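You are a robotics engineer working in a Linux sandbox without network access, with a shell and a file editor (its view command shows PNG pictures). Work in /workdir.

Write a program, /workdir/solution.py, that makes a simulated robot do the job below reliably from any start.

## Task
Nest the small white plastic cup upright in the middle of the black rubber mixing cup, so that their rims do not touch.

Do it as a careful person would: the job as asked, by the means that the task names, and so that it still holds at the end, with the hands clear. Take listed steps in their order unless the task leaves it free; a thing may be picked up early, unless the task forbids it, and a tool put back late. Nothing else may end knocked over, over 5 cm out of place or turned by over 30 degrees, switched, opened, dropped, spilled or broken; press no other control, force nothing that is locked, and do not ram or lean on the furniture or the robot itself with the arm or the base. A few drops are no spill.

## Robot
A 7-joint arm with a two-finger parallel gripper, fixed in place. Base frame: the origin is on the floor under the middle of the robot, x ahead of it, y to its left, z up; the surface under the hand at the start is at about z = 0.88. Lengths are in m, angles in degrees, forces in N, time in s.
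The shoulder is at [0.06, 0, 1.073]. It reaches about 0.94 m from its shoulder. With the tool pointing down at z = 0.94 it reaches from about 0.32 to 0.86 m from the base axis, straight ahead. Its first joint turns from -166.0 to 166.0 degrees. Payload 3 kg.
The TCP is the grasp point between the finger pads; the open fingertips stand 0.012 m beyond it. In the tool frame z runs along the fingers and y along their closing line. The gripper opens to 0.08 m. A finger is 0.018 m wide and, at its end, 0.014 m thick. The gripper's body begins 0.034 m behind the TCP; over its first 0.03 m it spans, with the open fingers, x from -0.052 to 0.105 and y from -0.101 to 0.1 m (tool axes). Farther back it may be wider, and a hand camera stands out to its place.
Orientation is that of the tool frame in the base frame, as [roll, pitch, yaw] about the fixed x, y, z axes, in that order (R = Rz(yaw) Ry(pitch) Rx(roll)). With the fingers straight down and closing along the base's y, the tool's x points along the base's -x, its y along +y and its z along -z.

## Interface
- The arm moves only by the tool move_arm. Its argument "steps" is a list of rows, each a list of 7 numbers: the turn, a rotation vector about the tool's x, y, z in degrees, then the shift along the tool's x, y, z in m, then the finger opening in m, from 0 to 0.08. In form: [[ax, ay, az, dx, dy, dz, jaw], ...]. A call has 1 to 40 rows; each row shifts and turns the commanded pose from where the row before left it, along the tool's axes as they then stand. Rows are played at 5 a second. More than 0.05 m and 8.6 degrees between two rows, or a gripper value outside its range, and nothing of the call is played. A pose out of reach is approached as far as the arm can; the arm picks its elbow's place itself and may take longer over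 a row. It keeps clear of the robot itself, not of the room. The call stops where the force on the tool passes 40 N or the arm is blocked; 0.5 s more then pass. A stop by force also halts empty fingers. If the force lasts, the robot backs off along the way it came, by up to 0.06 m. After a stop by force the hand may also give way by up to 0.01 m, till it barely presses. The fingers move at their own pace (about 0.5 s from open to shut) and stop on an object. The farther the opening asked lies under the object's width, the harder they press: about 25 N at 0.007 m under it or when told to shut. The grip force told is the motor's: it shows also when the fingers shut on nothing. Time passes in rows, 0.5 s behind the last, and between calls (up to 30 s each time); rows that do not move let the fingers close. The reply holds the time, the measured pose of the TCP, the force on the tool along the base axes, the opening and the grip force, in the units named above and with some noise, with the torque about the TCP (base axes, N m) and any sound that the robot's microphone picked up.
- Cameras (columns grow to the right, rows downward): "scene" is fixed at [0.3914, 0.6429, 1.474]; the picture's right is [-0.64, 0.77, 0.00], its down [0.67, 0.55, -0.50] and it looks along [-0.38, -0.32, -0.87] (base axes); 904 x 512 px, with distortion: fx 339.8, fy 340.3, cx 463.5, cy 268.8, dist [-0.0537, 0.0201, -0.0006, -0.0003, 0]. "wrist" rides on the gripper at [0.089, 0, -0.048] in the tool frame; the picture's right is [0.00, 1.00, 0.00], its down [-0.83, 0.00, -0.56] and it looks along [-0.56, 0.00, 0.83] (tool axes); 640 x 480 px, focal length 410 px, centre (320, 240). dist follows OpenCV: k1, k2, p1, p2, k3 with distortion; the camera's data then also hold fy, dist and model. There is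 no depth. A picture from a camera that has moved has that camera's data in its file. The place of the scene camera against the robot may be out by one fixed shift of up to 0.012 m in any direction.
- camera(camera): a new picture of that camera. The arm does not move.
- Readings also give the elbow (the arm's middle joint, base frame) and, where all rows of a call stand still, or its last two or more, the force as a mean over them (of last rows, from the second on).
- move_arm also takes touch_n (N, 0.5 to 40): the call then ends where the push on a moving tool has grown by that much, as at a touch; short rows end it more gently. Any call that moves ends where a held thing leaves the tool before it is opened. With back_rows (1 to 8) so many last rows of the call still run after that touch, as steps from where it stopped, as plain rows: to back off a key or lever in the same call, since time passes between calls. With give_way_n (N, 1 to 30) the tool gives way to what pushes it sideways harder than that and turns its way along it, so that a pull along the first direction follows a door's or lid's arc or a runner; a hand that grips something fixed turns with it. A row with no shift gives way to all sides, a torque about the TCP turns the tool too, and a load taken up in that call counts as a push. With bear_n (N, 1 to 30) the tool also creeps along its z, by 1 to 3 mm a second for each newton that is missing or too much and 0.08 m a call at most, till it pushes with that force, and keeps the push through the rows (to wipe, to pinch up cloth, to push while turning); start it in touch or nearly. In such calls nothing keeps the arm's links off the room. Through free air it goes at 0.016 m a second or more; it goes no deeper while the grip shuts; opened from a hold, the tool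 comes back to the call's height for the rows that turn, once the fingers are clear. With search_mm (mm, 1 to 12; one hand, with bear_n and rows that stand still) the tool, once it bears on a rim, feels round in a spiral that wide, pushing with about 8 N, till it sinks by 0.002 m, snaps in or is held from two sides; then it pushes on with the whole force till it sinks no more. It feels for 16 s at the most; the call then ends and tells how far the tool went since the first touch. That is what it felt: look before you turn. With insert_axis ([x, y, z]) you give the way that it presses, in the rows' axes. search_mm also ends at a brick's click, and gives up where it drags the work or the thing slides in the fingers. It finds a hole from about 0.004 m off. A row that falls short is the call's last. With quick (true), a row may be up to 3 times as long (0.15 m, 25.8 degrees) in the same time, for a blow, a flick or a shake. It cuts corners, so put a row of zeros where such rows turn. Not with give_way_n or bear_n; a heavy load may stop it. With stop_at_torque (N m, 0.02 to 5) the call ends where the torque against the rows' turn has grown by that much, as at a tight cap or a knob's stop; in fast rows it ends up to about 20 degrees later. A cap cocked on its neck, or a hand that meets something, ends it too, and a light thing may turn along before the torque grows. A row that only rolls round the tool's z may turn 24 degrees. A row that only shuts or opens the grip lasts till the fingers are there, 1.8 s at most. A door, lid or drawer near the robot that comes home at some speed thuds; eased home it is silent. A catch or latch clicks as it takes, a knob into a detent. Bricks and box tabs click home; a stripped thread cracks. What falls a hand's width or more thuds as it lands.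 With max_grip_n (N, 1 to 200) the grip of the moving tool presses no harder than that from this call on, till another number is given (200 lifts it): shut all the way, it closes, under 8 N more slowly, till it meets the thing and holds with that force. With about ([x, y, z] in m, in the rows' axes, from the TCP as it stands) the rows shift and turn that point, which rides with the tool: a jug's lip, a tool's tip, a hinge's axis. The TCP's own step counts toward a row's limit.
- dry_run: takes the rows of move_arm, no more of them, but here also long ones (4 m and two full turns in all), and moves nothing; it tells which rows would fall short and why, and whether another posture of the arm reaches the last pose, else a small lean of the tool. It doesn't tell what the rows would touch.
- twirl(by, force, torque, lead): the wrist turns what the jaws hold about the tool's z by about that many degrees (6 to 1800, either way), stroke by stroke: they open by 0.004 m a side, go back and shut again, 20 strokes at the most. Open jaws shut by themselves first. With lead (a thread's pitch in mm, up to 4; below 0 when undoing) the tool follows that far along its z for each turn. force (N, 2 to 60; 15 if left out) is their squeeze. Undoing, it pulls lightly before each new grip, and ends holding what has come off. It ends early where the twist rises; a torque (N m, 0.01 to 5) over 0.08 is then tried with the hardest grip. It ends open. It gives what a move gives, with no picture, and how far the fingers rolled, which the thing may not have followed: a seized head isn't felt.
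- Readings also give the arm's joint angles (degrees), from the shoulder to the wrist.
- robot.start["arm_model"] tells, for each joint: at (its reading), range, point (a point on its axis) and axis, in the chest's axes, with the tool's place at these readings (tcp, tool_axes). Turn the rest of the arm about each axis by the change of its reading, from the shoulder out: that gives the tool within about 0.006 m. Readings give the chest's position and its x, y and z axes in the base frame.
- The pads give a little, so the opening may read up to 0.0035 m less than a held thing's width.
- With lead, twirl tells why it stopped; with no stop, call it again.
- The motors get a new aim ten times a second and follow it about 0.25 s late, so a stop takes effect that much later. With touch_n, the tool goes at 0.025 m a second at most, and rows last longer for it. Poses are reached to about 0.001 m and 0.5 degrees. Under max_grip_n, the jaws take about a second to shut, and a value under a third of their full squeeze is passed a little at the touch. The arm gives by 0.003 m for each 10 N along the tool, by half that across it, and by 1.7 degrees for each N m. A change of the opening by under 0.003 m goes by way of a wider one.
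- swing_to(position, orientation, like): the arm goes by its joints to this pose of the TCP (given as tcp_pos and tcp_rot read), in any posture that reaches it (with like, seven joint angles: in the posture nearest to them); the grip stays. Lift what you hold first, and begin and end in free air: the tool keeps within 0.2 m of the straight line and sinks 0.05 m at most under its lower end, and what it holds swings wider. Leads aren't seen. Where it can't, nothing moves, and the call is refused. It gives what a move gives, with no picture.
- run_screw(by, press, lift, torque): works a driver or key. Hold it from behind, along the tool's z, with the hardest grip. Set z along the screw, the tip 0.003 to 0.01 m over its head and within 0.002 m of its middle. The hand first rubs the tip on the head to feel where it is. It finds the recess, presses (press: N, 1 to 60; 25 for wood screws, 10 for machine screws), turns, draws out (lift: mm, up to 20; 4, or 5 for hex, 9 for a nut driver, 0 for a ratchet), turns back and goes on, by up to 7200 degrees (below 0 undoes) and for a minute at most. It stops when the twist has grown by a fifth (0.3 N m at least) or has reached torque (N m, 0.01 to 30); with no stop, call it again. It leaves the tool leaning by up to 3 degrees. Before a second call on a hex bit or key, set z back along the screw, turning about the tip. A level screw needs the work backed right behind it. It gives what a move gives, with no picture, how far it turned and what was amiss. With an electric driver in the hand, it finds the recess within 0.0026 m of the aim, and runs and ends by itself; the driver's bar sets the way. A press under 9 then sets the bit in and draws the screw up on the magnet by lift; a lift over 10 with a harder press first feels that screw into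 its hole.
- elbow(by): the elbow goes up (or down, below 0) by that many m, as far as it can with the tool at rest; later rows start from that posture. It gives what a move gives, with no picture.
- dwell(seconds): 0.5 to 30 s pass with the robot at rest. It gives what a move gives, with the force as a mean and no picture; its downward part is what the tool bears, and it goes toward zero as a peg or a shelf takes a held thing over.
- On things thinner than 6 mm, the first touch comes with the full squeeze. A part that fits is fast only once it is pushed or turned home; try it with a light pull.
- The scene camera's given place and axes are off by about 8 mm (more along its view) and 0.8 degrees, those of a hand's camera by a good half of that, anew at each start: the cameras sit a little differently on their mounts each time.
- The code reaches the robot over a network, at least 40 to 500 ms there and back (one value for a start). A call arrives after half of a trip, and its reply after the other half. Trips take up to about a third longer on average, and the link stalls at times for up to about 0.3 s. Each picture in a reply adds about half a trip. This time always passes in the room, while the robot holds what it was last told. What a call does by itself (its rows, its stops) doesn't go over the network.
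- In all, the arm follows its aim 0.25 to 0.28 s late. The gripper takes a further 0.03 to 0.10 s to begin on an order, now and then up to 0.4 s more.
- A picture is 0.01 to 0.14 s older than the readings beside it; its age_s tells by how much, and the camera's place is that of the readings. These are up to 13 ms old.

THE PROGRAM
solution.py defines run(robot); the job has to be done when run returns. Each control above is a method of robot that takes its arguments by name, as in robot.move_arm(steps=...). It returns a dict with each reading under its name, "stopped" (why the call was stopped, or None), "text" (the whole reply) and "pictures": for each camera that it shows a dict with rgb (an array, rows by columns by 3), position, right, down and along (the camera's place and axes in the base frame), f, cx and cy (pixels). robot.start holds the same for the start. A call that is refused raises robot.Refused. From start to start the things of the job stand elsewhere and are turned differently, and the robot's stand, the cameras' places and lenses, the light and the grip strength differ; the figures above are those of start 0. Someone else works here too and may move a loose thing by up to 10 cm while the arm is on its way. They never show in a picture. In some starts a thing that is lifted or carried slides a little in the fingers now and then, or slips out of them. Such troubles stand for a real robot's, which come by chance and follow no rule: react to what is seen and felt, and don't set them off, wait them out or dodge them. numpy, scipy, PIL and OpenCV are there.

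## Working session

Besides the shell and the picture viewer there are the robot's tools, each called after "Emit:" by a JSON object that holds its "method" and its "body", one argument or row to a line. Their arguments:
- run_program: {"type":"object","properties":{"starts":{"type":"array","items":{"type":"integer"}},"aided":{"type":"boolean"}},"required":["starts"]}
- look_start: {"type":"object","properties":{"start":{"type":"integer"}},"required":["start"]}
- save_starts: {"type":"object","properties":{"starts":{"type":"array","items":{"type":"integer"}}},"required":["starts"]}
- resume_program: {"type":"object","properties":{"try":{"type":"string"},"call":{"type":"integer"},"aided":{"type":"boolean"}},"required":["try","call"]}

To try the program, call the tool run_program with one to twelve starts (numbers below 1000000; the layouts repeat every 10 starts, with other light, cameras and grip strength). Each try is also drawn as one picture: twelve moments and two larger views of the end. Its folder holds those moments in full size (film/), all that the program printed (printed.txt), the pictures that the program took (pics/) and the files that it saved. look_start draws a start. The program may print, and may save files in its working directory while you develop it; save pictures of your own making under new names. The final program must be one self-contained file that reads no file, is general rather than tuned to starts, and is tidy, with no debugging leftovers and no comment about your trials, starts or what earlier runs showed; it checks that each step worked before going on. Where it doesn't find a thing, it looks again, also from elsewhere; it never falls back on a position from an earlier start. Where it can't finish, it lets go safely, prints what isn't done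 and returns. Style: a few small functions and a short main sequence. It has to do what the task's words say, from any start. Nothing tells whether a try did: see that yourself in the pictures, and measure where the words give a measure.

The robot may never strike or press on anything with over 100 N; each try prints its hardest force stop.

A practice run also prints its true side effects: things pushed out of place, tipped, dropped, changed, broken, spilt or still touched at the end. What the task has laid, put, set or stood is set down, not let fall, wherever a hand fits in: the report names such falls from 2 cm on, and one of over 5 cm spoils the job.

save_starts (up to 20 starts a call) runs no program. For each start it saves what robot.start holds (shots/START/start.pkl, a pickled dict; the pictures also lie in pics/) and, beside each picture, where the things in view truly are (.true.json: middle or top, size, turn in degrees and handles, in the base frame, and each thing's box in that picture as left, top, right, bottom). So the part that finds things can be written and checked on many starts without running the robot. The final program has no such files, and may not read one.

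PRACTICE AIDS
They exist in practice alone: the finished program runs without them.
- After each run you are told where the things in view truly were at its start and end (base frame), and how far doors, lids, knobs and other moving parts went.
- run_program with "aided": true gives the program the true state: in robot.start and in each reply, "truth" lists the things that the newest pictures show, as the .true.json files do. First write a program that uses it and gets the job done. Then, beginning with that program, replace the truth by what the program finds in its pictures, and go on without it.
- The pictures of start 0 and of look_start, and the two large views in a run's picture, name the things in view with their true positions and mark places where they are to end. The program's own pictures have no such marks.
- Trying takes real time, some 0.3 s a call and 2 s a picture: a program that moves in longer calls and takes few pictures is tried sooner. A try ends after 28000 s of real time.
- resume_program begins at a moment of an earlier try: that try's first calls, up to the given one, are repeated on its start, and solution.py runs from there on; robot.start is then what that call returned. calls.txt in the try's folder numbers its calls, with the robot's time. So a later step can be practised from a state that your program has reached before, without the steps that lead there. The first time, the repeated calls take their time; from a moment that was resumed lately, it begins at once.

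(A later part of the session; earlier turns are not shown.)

View /tmp/a.png

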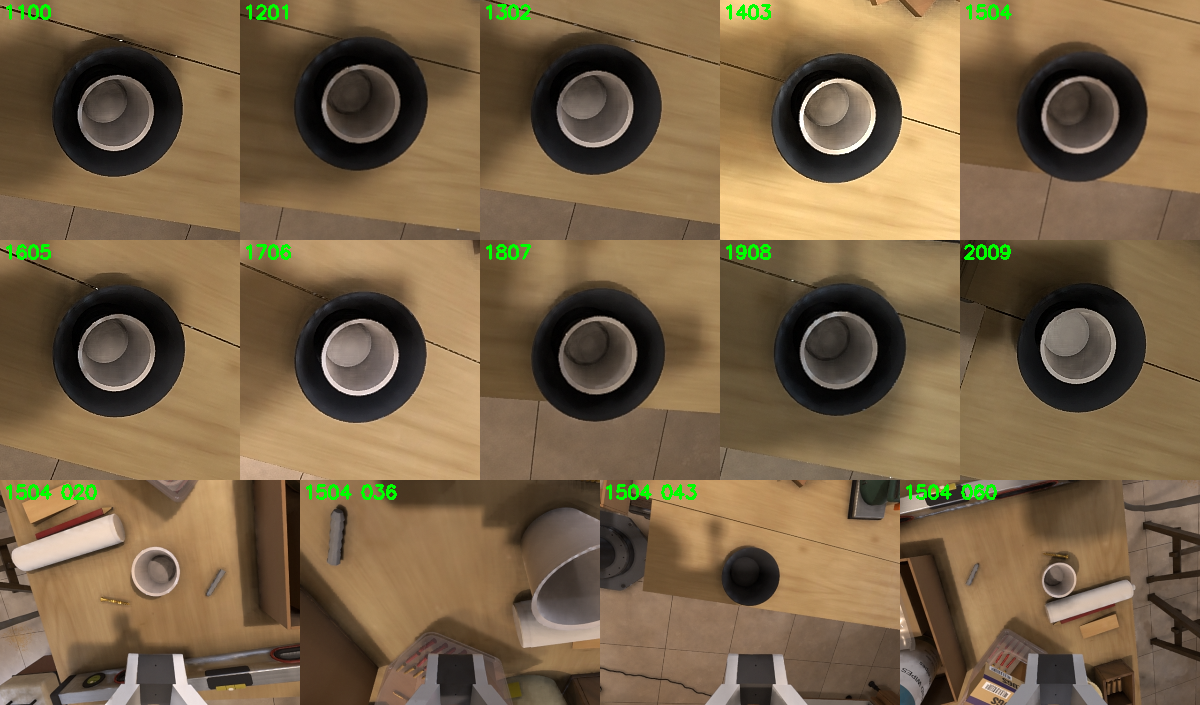

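Emit:
{"method": "run_program", "body": {
  "starts": [31410,27181,16182,14143,57724,69315,86026,43427,91598,73209]
}}

```text
start 31410: the program ran to its end; ended at 144 s after 67 calls; force stops 0; side effects: none; picture: runs/023_start31410/film.png
truly, at the start (base frame, m): plastic cup middle [0.265, 0.7, 0.914], turned -90.0 degrees; rubber mixing cup middle [0.66, 0.176, 0.92], turned 81.0 degrees; shelf pin bag middle [0.325, 0.292, 0.901]; lid middle [0.342, 0.44, 1.08], turned -90.0 degrees; fittings carton middle [0.265, 0.37, 0.929], turned -94.0 degrees; cover cap bag middle [0.202, 0.389, 0.974]; hand wipe tub middle [0.342, 0.44, 0.982], turned -90.0 degrees; hinge pack middle [0.197, 0.375, 0.921], turned -94.0 degrees
truly, at the end (base frame, m): plastic cup middle [0.659, 0.178, 0.918], turned -141.0 degrees; rubber mixing cup middle [0.66, 0.176, 0.92], turned 81.0 degrees; lid middle [0.342, 0.44, 1.08], turned -90.0 degrees; board offcut middle [0.69, 0.41, 0.925], turned -50.0 degrees; board offcut middle [0.69, 0.41, 0.907], turned -6.0 degrees; board offcut middle [0.69, 0.41, 0.889], turned -22.0 degrees; plastic packer middle [0.49, 0.41, 0.883], turned -75.0 degrees
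truly, parts that move: sander battery release key turns from 0 (shut) to 12 (open) degrees: -0 at the start, -0 to -0 on the way, -0 at the end; sander switch slides from 0 (shut) to 14 (open) mm: 0 at the start, 0 to 0 on the way, 0 at the end; drill driver chuck turns from 0 (shut) to 360 (open) degrees: -0 at the start, -0 to -0 on the way, -0 at the end
Done: the cups are nested, 1.9 mm off centre.

start 27181: the program ran to its end; ended at 157 s after 68 calls; force stops 0; side effects: none; picture: runs/023_start27181/film.png
truly, at the start (base frame, m): plastic cup middle [0.18, 0.686, 0.914], turned -5.0 degrees; rubber mixing cup middle [0.791, 0.189, 0.92], turned -124.0 degrees; cover cap bag middle [0.202, 0.389, 0.974]; lid middle [0.342, 0.44, 1.08], turned -90.0 degrees; hinge pack middle [0.197, 0.375, 0.921], turned -94.0 degrees; spirit level middle [0.045, 0.62, 0.914], turned -87.0 degrees; hand wipe tub middle [0.342, 0.44, 0.982], turned -90.0 degrees; fittings carton middle [0.265, 0.37, 0.929], turned -94.0 degrees; wall plug middle [0.19, 0.61, 0.885], turned -40.0 degrees
truly, at the end (base frame, m): plastic cup middle [0.793, 0.187, 0.918], turned 38.0 degrees; rubber mixing cup middle [0.791, 0.189, 0.92], turned -124.0 degrees; sander switch middle [0.934, 0.334, 0.985], slid to 0.0 (shut 0.0, open 0.014); sander battery middle [0.927, 0.401, 1.023], turned -78.0 degrees; board offcut middle [0.69, 0.41, 0.925], turned -50.0 degrees; sander battery release key middle [0.914, 0.462, 1.023], turned to -0.0 degrees (shut 0.0, open 12.0); board offcut middle [0.69, 0.41, 0.907], turned -6.0 degrees; board offcut middle [0.69, 0.41, 0.889], turned -22.0 degrees; orbital sander middle [0.923, 0.42, 0.939], turned -78.0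 degrees
truly, parts that move: sander battery release key turns from 0 (shut) to 12 (open) degrees: -0 at the start, -0 to -0 on the way, -0 at the end; sander switch slides from 0 (shut) to 14 (open) mm: 0 at the start, 0 to 0 on the way, 0 at the end; drill driver chuck turns from 0 (shut) to 360 (open) degrees: -0 at the start, -0 to -0 on the way, -0 at the end
Done: the cups are nested, 2.6 mm off centre.

start 16182: the program ran to its end; ended at 118 s after 67 calls; force stops 0; side effects: none; picture: runs/023_start16182/film.png
truly, at the start (base frame, m): plastic cup middle [0.315, 0.7, 0.914], turned -90.0 degrees; rubber mixing cup middle [0.633, 0.169, 0.92], turned -112.0 degrees; lid middle [0.392, 0.44, 1.08], turned -90.0 degrees; cover cap bag middle [0.252, 0.389, 0.974]; hand wipe tub middle [0.392, 0.44, 0.982], turned -90.0 degrees; hinge pack middle [0.247, 0.375, 0.921], turned -94.0 degrees; fittings carton middle [0.315, 0.37, 0.929], turned -94.0 degrees; shelf pin bag middle [0.375, 0.292, 0.901]; wall plug box middle [0.47, 0.646, 1.026], turned -140.0 degrees; wall plug middle [0.24, 0.61, 0.885], turned -40.0 degrees; spirit level middle [0.095, 0.62, 0.914], turned -87.0 degrees
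truly, at the end (base frame, m): plastic cup middle [0.633, 0.17, 0.918], turned -99.0 degrees; rubber mixing cup middle [0.633, 0.169, 0.92], turned -112.0 degrees; lid middle [0.392, 0.44, 1.08], turned -90.0 degrees; shelf pin bag middle [0.375, 0.292, 0.901]; plastic packer middle [0.54, 0.41, 0.883], turned -75.0 degrees; board offcut middle [0.74, 0.41, 0.925], turned -50.0 degrees; board offcut middle [0.74, 0.41, 0.907], turned -6.0 degrees
truly, parts that move: sander switch slides from 0 (shut) to 14 (open) mm: 0 at the start, 0 to 0 on the way, 0 at the end
Done: the cups are nested, 1.5 mm off centre.

start 14143: the program ran to its end; ended at 144 s after 69 calls; force stops 0; side effects: none; picture: runs/023_start14143/film.png
truly, at the start (base frame, m): plastic cup middle [0.253, 0.713, 0.914], turned 166.0 degrees; rubber mixing cup middle [0.734, 0.229, 0.92], turned 63.0 degrees; spirit level middle [0.095, 0.62, 0.914], turned -87.0 degrees; cover cap bag middle [0.252, 0.389, 0.974]; lid middle [0.392, 0.44, 1.08], turned -90.0 degrees; wall plug middle [0.24, 0.61, 0.885], turned -40.0 degrees; hinge pack middle [0.247, 0.375, 0.921], turned -94.0 degrees
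truly, at the end (base frame, m): plastic cup middle [0.732, 0.231, 0.918], turned 77.0 degrees; rubber mixing cup middle [0.734, 0.229, 0.92], turned 64.0 degrees; board offcut middle [0.74, 0.41, 0.925], turned -50.0 degrees; lid middle [0.392, 0.44, 1.08], turned -90.0 degrees; board offcut middle [0.74, 0.41, 0.907], turned -6.0 degrees; board offcut middle [0.74, 0.41, 0.889], turned -22.0 degrees; sander battery middle [0.977, 0.401, 1.023], turned -78.0 degrees; plastic packer middle [0.54, 0.41, 0.883], turned -75.0 degrees; sander switch middle [0.984, 0.335, 0.985], slid to 0.0 (shut 0.0, open 0.014); hand wipe tub middle [0.392, 0.44, 0.982], turned -90.0 degrees
truly, parts that move: drill driver chuck turns from 0 (shut) to 360 (open) degrees: -0 at the start, -0 to -0 on the way, -0 at the end; sander switch slides from 0 (shut) to 14 (open) mm: 0 at the start, 0 to 0 on the way, 0 at the end; cart front first drawer slides from 0 (shut) to 400 (open) mm: 0 at the start, 0 to 0 on the way, 0 at the end
Done: the cups are nested, 2.7 mm off centre.

start 57724: the program ran to its end; ended at 132 s after 67 calls; force stops 0; side effects: none; picture: runs/023_start57724/film.png
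truly, at the start (base frame, m): plastic cup middle [0.233, 0.697, 0.914], turned 173.0 degrees; rubber mixing cup middle [0.664, 0.127, 0.92], turned -91.0 degrees; lid middle [0.342, 0.44, 1.08], turned -90.0 degrees; shelf pin bag middle [0.325, 0.292, 0.901]; hand wipe tub middle [0.342, 0.44, 0.982], turned -90.0 degrees; cover cap bag middle [0.202, 0.389, 0.974]
truly, at the end (base frame, m): plastic cup middle [0.665, 0.128, 0.918], turned 109.0 degrees; rubber mixing cup middle [0.664, 0.127, 0.92], turned -91.0 degrees; lid middle [0.342, 0.44, 1.08], turned -90.0 degrees; board offcut middle [0.69, 0.41, 0.925], turned -50.0 degrees; board offcut middle [0.69, 0.41, 0.907], turned -6.0 degrees
truly, parts that move: sander switch slides from 0 (shut) to 14 (open) mm: 0 at the start, 0 to 0 on the way, 0 at the end; sander battery release key turns from 0 (shut) to 12 (open) degrees: -0 at the start, -0 to -0 on the way, -0 at the end
Done: the cups are nested, 2.3 mm off centre.

start 69315: the program ran to its end; ended at 137 s after 68 calls; force stops 0; side effects: none; picture: runs/023_start69315/film.png
truly, at the start (base frame, m): plastic cup middle [0.168, 0.759, 0.914], turned -82.0 degrees; rubber mixing cup middle [0.636, 0.245, 0.92], turned 54.0 degrees; cover cap bag middle [0.202, 0.439, 0.974]; hinge pack middle [0.197, 0.425, 0.921], turned -94.0 degrees; lid middle [0.342, 0.49, 1.08], turned -90.0 degrees; spirit level middle [0.045, 0.67, 0.914], turned -87.0 degrees
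truly, at the end (base frame, m): plastic cup middle [0.636, 0.245, 0.918], turned 42.0 degrees; rubber mixing cup middle [0.636, 0.245, 0.92], turned 54.0 degrees; lid middle [0.342, 0.49, 1.08], turned -90.0 degrees; board offcut middle [0.69, 0.46, 0.925], turned -50.0 degrees; board offcut middle [0.69, 0.46, 0.907], turned -6.0 degrees; plastic packer middle [0.49, 0.46, 0.883], turned -75.0 degrees; hand wipe tub middle [0.342, 0.49, 0.982], turned -90.0 degrees; shelf pin bag middle [0.325, 0.342, 0.901]; board offcut middle [0.69, 0.46, 0.889], turned -22.0 degrees
truly, parts that move: sander switch slides from 0 (shut) to 14 (open) mm: 0 at the start, 0 to 0 on the way, 0 at the end; sander battery release key turns from 0 (shut) to 12 (open) degrees: -0 at the start, -0 to -0 on the way, -0 at the end; drill driver chuck turns from 0 (shut) to 360 (open) degrees: -0 at the start, -0 to -0 on the way, -0 at the end
Done: the cups are nested, 0.3 mm off centre.

start 86026: the program ran to its end; ended at 194 s after 103 calls; force stops 0; side effects: none; picture: runs/023_start86026/film.png
truly, at the start (base frame, m): plastic cup middle [0.315, 0.75, 0.914], turned -90.0 degrees; rubber mixing cup middle [0.65, 0.255, 0.92], turned 146.0 degrees; cover cap bag middle [0.252, 0.439, 0.974]; hinge pack middle [0.247, 0.425, 0.921], turned -94.0 degrees; lid middle [0.392, 0.49, 1.08], turned -90.0 degrees; spirit level middle [0.095, 0.67, 0.914], turned -87.0 degrees; fittings carton middle [0.315, 0.42, 0.929], turned -94.0 degrees; hand wipe tub middle [0.392, 0.49, 0.982], turned -90.0 degrees; wall plug middle [0.24, 0.66, 0.885], turned -40.0 degrees; shelf pin bag middle [0.375, 0.342, 0.901]
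truly, at the end (base frame, m): plastic cup middle [0.652, 0.255, 0.918], turned 140.0 degrees; rubber mixing cup middle [0.65, 0.255, 0.92], turned 146.0 degrees; lid middle [0.392, 0.49, 1.08], turned -90.0 degrees; hand wipe tub middle [0.392, 0.49, 0.982], turned -90.0 degrees; shelf pin bag middle [0.375, 0.342, 0.901]; board offcut middle [0.74, 0.46, 0.925], turned -50.0 degrees; plastic packer middle [0.54, 0.46, 0.883], turned -75.0 degrees; board offcut middle [0.74, 0.46, 0.907], turned -6.0 degrees; board offcut middle [0.74, 0.46, 0.889], turned -22.0 degrees
truly, parts that move: sander switch slides from 0 (shut) to 14 (open) mm: 0 at the start, 0 to 0 on the way, 0 at the end
Trouble: the white cup is not where it was, or something is in the way.
Done: the cups are nested, 2.0 mm off centre.

start 43427: the program ran to its end; ended at 202 s after 100 calls; force stops 0; side effects: none; picture: runs/023_start43427/film.png
truly, at the start (base frame, m): plastic cup middle [0.158, 0.704, 0.914], turned -161.0 degrees; rubber mixing cup middle [0.756, 0.113, 0.92], turned -86.0 degrees; lid middle [0.292, 0.44, 1.08], turned -90.0 degrees; cover cap bag middle [0.152, 0.389, 0.974]; hinge pack middle [0.147, 0.375, 0.921], turned -94.0 degrees; hand wipe tub middle [0.292, 0.44, 0.982], turned -90.0 degrees; fittings carton middle [0.215, 0.37, 0.929], turned -94.0 degrees; shelf pin bag middle [0.275, 0.292, 0.901]; spirit level middle [-0.005, 0.62, 0.914], turned -87.0 degrees; wall plug middle [0.14, 0.61, 0.885], turned -40.0 degrees; wall plug box middle [0.37, 0.646, 1.026], turned -140.0 degrees
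truly, at the end (base frame, m): plastic cup middle [0.754, 0.115, 0.918], turned -64.0 degrees; rubber mixing cup middle [0.756, 0.113, 0.92], turned -86.0 degrees; sander battery middle [0.877, 0.401, 1.023], turned -78.0 degrees; board offcut middle [0.64, 0.41, 0.925], turned -50.0 degrees; sander battery release key middle [0.864, 0.462, 1.023], turned to -0.0 degrees (shut 0.0, open 12.0); board offcut middle [0.64, 0.41, 0.907], turned -6.0 degrees
truly, parts that move: sander battery release key turns from 0 (shut) to 12 (open) degrees: -0 at the start, -0 to -0 on the way, -0 at the end; sander switch slides from 0 (shut) to 14 (open) mm: 0 at the start, 0 to 0 on the way, 0 at the end
Trouble: the white cup is not where it was, or something is in the way.
Done: the cups are nested, 2.9 mm off centre.

start 91598: the program ran to its end; ended at 146 s after 68 calls; force stops 0; side effects: none; picture: runs/023_start91598/film.png
truly, at the start (base frame, m): plastic cup middle [0.201, 0.741, 0.914], turned -79.0 degrees; rubber mixing cup middle [0.82, 0.244, 0.92], turned -131.0 degrees; lid middle [0.292, 0.49, 1.08], turned -90.0 degrees; shelf pin bag middle [0.275, 0.342, 0.901]; hand wipe tub middle [0.292, 0.49, 0.982], turned -90.0 degrees; plastic packer middle [0.44, 0.46, 0.883], turned -75.0 degrees; fittings carton middle [0.215, 0.42, 0.929], turned -94.0 degrees; cover cap bag middle [0.152, 0.439, 0.974]; board offcut middle [0.64, 0.46, 0.925], turned -50.0 degrees
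truly, at the end (base frame, m): plastic cup middle [0.82, 0.244, 0.918], turned -96.0 degrees; rubber mixing cup middle [0.82, 0.244, 0.92], turned -131.0 degrees; sander switch middle [0.884, 0.385, 0.985], slid to 0.0 (shut 0.0, open 0.014); sander battery middle [0.877, 0.451, 1.023], turned -78.0 degrees; sander battery release key middle [0.864, 0.512, 1.023], turned to -0.0 degrees (shut 0.0, open 12.0); board offcut middle [0.64, 0.46, 0.925], turned -50.0 degrees; orbital sander middle [0.873, 0.47, 0.939], turned -78.0 degrees; board offcut middle [0.64, 0.46, 0.907], turned -6.0 degrees; board offcut middle [0.64, 0.46, 0.889], turned -22.0 degrees; velour sanding sheet middle [0.875, 0.46, 0.88], turned -78.0 degrees
truly, parts that move: sander switch slides from 0 (shut) to 14 (open) mm: 0 at the start, 0 to 0 on the way, 0 at the end; sander battery release key turns from 0 (shut) to 12 (open) degrees: -0 at the start, -0 to -0 on the way, -0 at the end
Done: the cups are nested, 0.6 mm off centre.

start 73209: the program ran to its end; ended at 131 s after 66 calls; force stops 0; side effects: none; picture: runs/023_start73209/film.png
truly, at the start (base frame, m): plastic cup middle [0.666, 0.308, 0.914], turned 119.0 degrees; rubber mixing cup middle [0.547, -0.206, 0.92], turned -110.0 degrees; lid middle [0.553, 0.069, 1.08], turned -135.0 degrees; hand wipe tub middle [0.553, 0.069, 0.982], turned -135.0 degrees; cover cap bag middle [0.418, 0.133, 0.974]; wall plug box middle [0.754, 0.16, 1.026], turned 175.0 degrees; shelf pin bag middle [0.437, -0.024, 0.901]; plastic packer middle [0.636, -0.056, 0.883], turned -120.0 degrees; fittings carton middle [0.449, 0.074, 0.929], turned -139.0 degrees; hinge pack middle [0.404, 0.126, 0.921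], turned -139.0 degrees; hanger screw middle [0.75, -0.028, 0.884], turned -35.0 degrees; wall plug middle [0.712, 0.106, 0.887], turned 79.0 degrees; wall plug tub middle [0.753, 0.145, 0.942], turned -95.0 degrees; wall plug middle [0.698, 0.15, 0.887], turned 83.0 degrees; wall plug refill middle [0.791, 0.142, 0.936], turned -95.0 degrees; board offcut middle [0.778, -0.198, 0.925], turned -95.0 degrees
truly, at the end (base frame, m): plastic cup middle [0.548, -0.205, 0.918], turned -81.0 degrees; rubber mixing cup middle [0.547, -0.206, 0.92], turned -110.0 degrees; lid middle [0.553, 0.069, 1.08], turned -135.0 degrees; hand wipe tub middle [0.553, 0.069, 0.982], turned -135.0 degrees; shelf pin bag middle [0.437, -0.024, 0.901]; plastic packer middle [0.636, -0.056, 0.883], turned -120.0 degrees; cover cap bag middle [0.418, 0.133, 0.974]; fittings carton middle [0.449, 0.074, 0.929], turned -139.0 degrees; board offcut middle [0.778, -0.198, 0.925], turned -95.0 degrees; board offcut middle [0.778, -0.198, 0.907], turned -51.0 degrees; hinge pack middle [0.404, 0.126, 0.921], turned -139.0 degrees
Done: the cups are nested, 1.9 mm off centre.
```

```bash
cd /workdir && md5sum solution.py dev/main.py && wc -l solution.py && ls -d runs/023* && for s in 86026 43427; do d=$(ls -d runs/023*${s}*/ | head -1); echo $d; cat $d/printed.txt; ls $d/pics | grep png | tr '\n' ' '; echo; done
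```

```text
d58b38da70d7b7e0aa4390820b19a4e1  solution.py
d58b38da70d7b7e0aa4390820b19a4e1  dev/main.py
511 solution.py
runs/023_start14143
runs/023_start16182
runs/023_start27181
runs/023_start31410
runs/023_start43427
runs/023_start57724
runs/023_start69315
runs/023_start73209
runs/023_start86026
runs/023_start91598
runs/023_start86026/
Trouble: the white cup is not where it was, or something is in the way.
Done: the cups are nested, 2.0 mm off centre.
000_scene.png 000_wrist.png 002_scene.png 005_wrist.png 007_wrist.png 009_wrist.png 012_wrist.png 014_wrist.png 016_wrist.png 017_scene.png 020_wrist.png 022_wrist.png 024_wrist.png 027_wrist.png 029_wrist.png 031_wrist.png 037_wrist.png 043_wrist.png 046_wrist.png 048_wrist.png 050_wrist.png 053_wrist.png 055_wrist.png 057_wrist.png 060_wrist.png 063_wrist.png 065_wrist.png 067_wrist.png 070_wrist.png 072_wrist.png 074_wrist.png 080_wrist.png 082_wrist.png 094_wrist.png 097_wrist.png 099_wrist.png 101_wrist.png 111_wrist.png 113_wrist.png 115_wrist.png 117_wrist.png 120_wrist.png 122_wrist.png 124_wrist.png 
runs/023_start43427/
Trouble: the white cup is not where it was, or something is in the way.
Done: the cups are nested, 2.9 mm off centre.
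000_scene.png 000_wrist.png 002_scene.png 005_wrist.png 007_wrist.png 009_wrist.png 012_wrist.png 014_wrist.png 016_wrist.png 017_scene.png 020_wrist.png 022_wrist.png 024_wrist.png 027_wrist.png 029_wrist.png 031_wrist.png 036_wrist.png 043_wrist.png 046_wrist.png 048_wrist.png 050_wrist.png 053_wrist.png 055_wrist.png 057_wrist.png 060_wrist.png 063_wrist.png 065_wrist.png 067_wrist.png 070_wrist.png 072_wrist.png 074_wrist.png 079_wrist.png 081_wrist.png 091_wrist.png 094_wrist.png 096_wrist.png 098_wrist.png 108_wrist.png 111_wrist.png 113_wrist.png 115_wrist.png 117_wrist.png 120_wrist.png 122_wrist.png 
```

```bash
cd /workdir && python3 - <<'E'
import glob
from PIL import Image, ImageDraw
ds=sorted(d for d in glob.glob('runs/023*/'))
ims=[]
for d in ds:
    p=sorted(glob.glob(d+'pics/*wrist.png'))
    if not p: continue
    im=Image.open(p[-1]).convert('RGB').resize((400,300)); ImageDraw.Draw(im).text((4,4),d,fill=(255,0,0)); ims.append(im)
W=Image.new('RGB',(400*4,300*3))
for i,im in enumerate(ims): W.paste(im,(400*(i%4),300*(i//4)))
W.save('/tmp/end023.png')
W=Image.new('RGB',(400*4,300*2))
for r,s in enumerate(['86026','43427']):
    d=[x for x in ds if s in x][0]
    p=sorted(glob.glob(d+'pics/*wrist.png'))
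    for c,i in enumerate([11,12,13,14]):
        im=Image.open(p[i]).convert('RGB').resize((400,300)); ImageDraw.Draw(im).text((4,4),s+' '+p[i].split('/')[-1],fill=(255,0,0)); W.paste(im,(400*c,300*r))
W.save('/tmp/moved023.png')
E
```

```text
(no output)
```

View /tmp/end023.png

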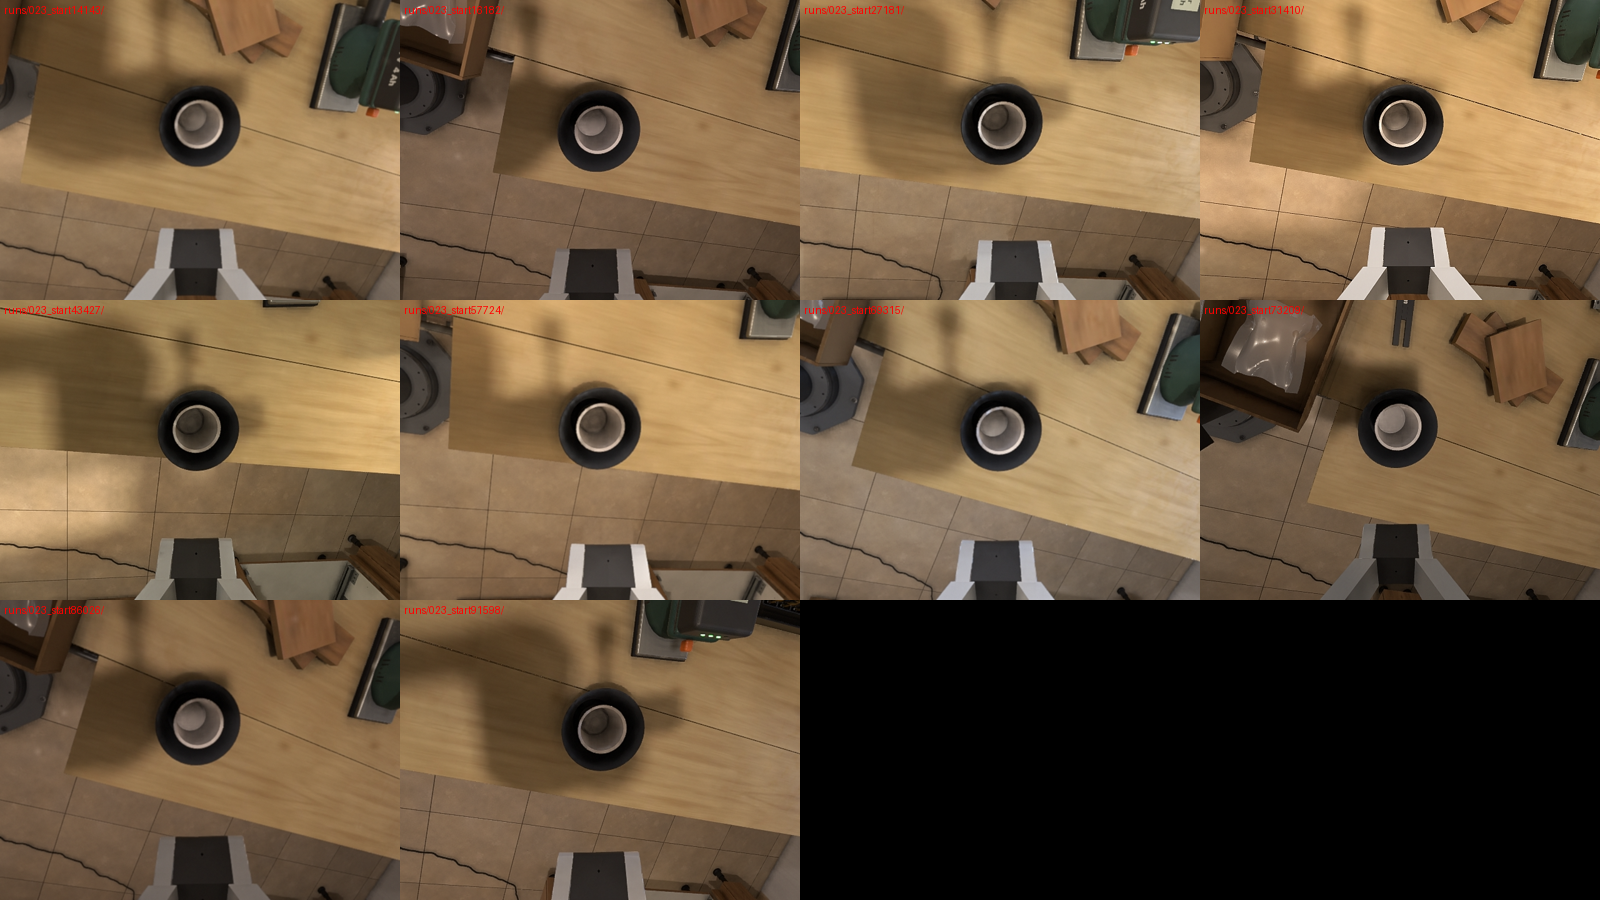

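View /tmp/moved023.png

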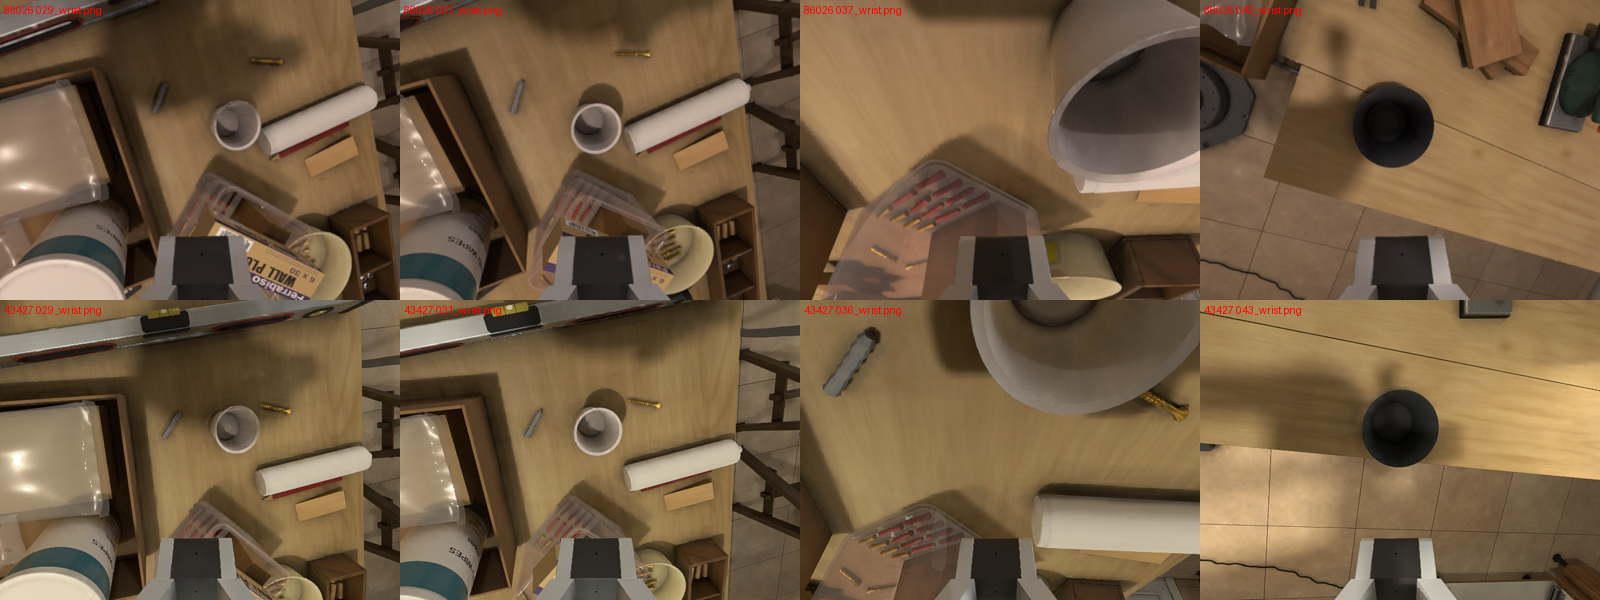

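```bash
cd /workdir && python3 - <<'E'
from PIL import Image, ImageDraw
W=Image.new('RGB',(640*2,480*2))
for r,s in enumerate(['86026','43427']):
    for c,n in enumerate(['031','074']):
        im=Image.open(f'runs/023_start{s}/pics/{n}_wrist.png').convert('RGB'); ImageDraw.Draw(im).text((4,4),s+' '+n,fill=(255,0,0)); W.paste(im,(640*c,480*r))
W.save('/tmp/moved023b.png')
E
```

```text
(no output)
```

View /tmp/moved023b.png

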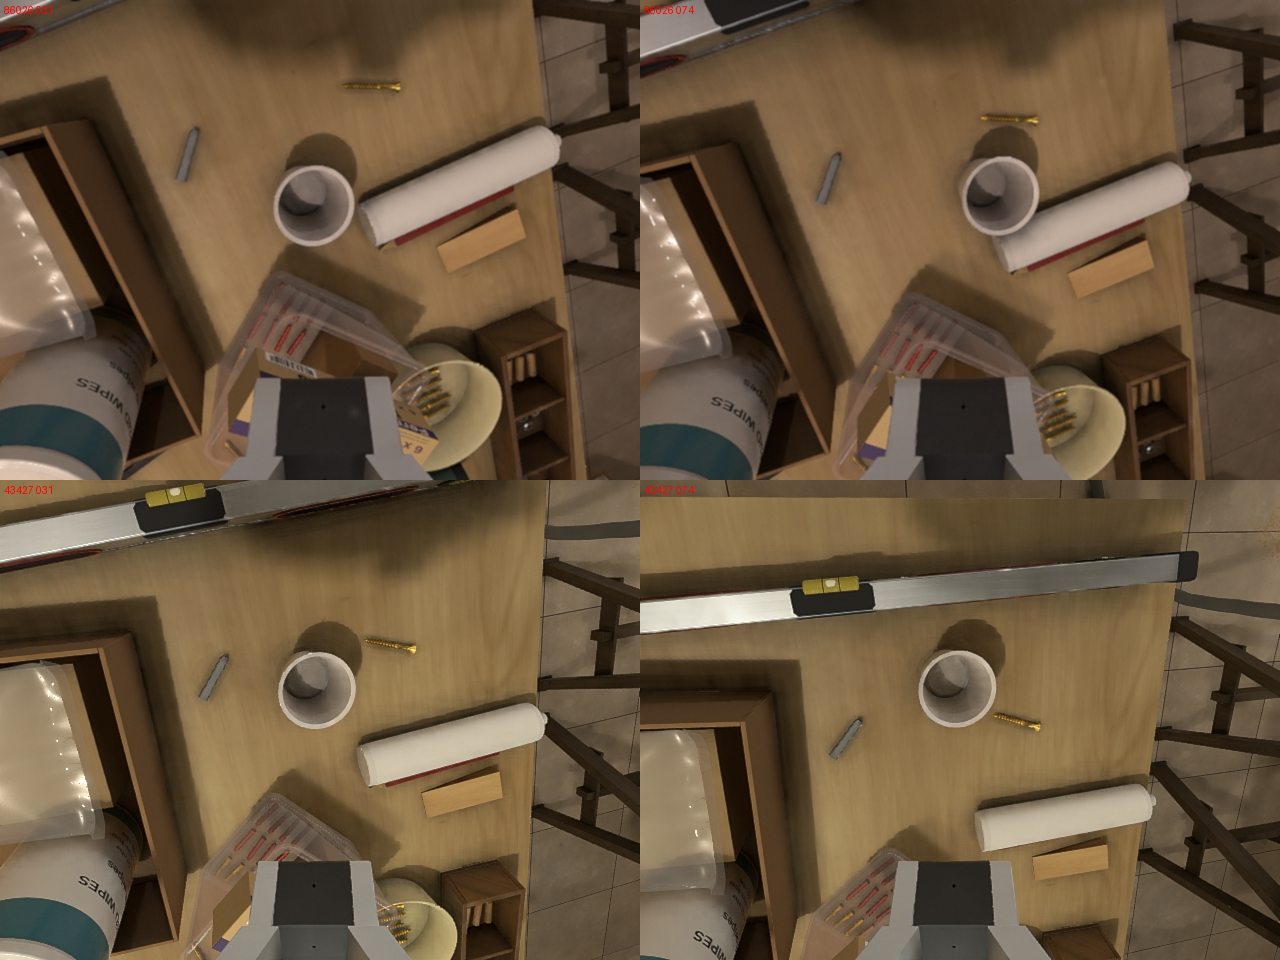

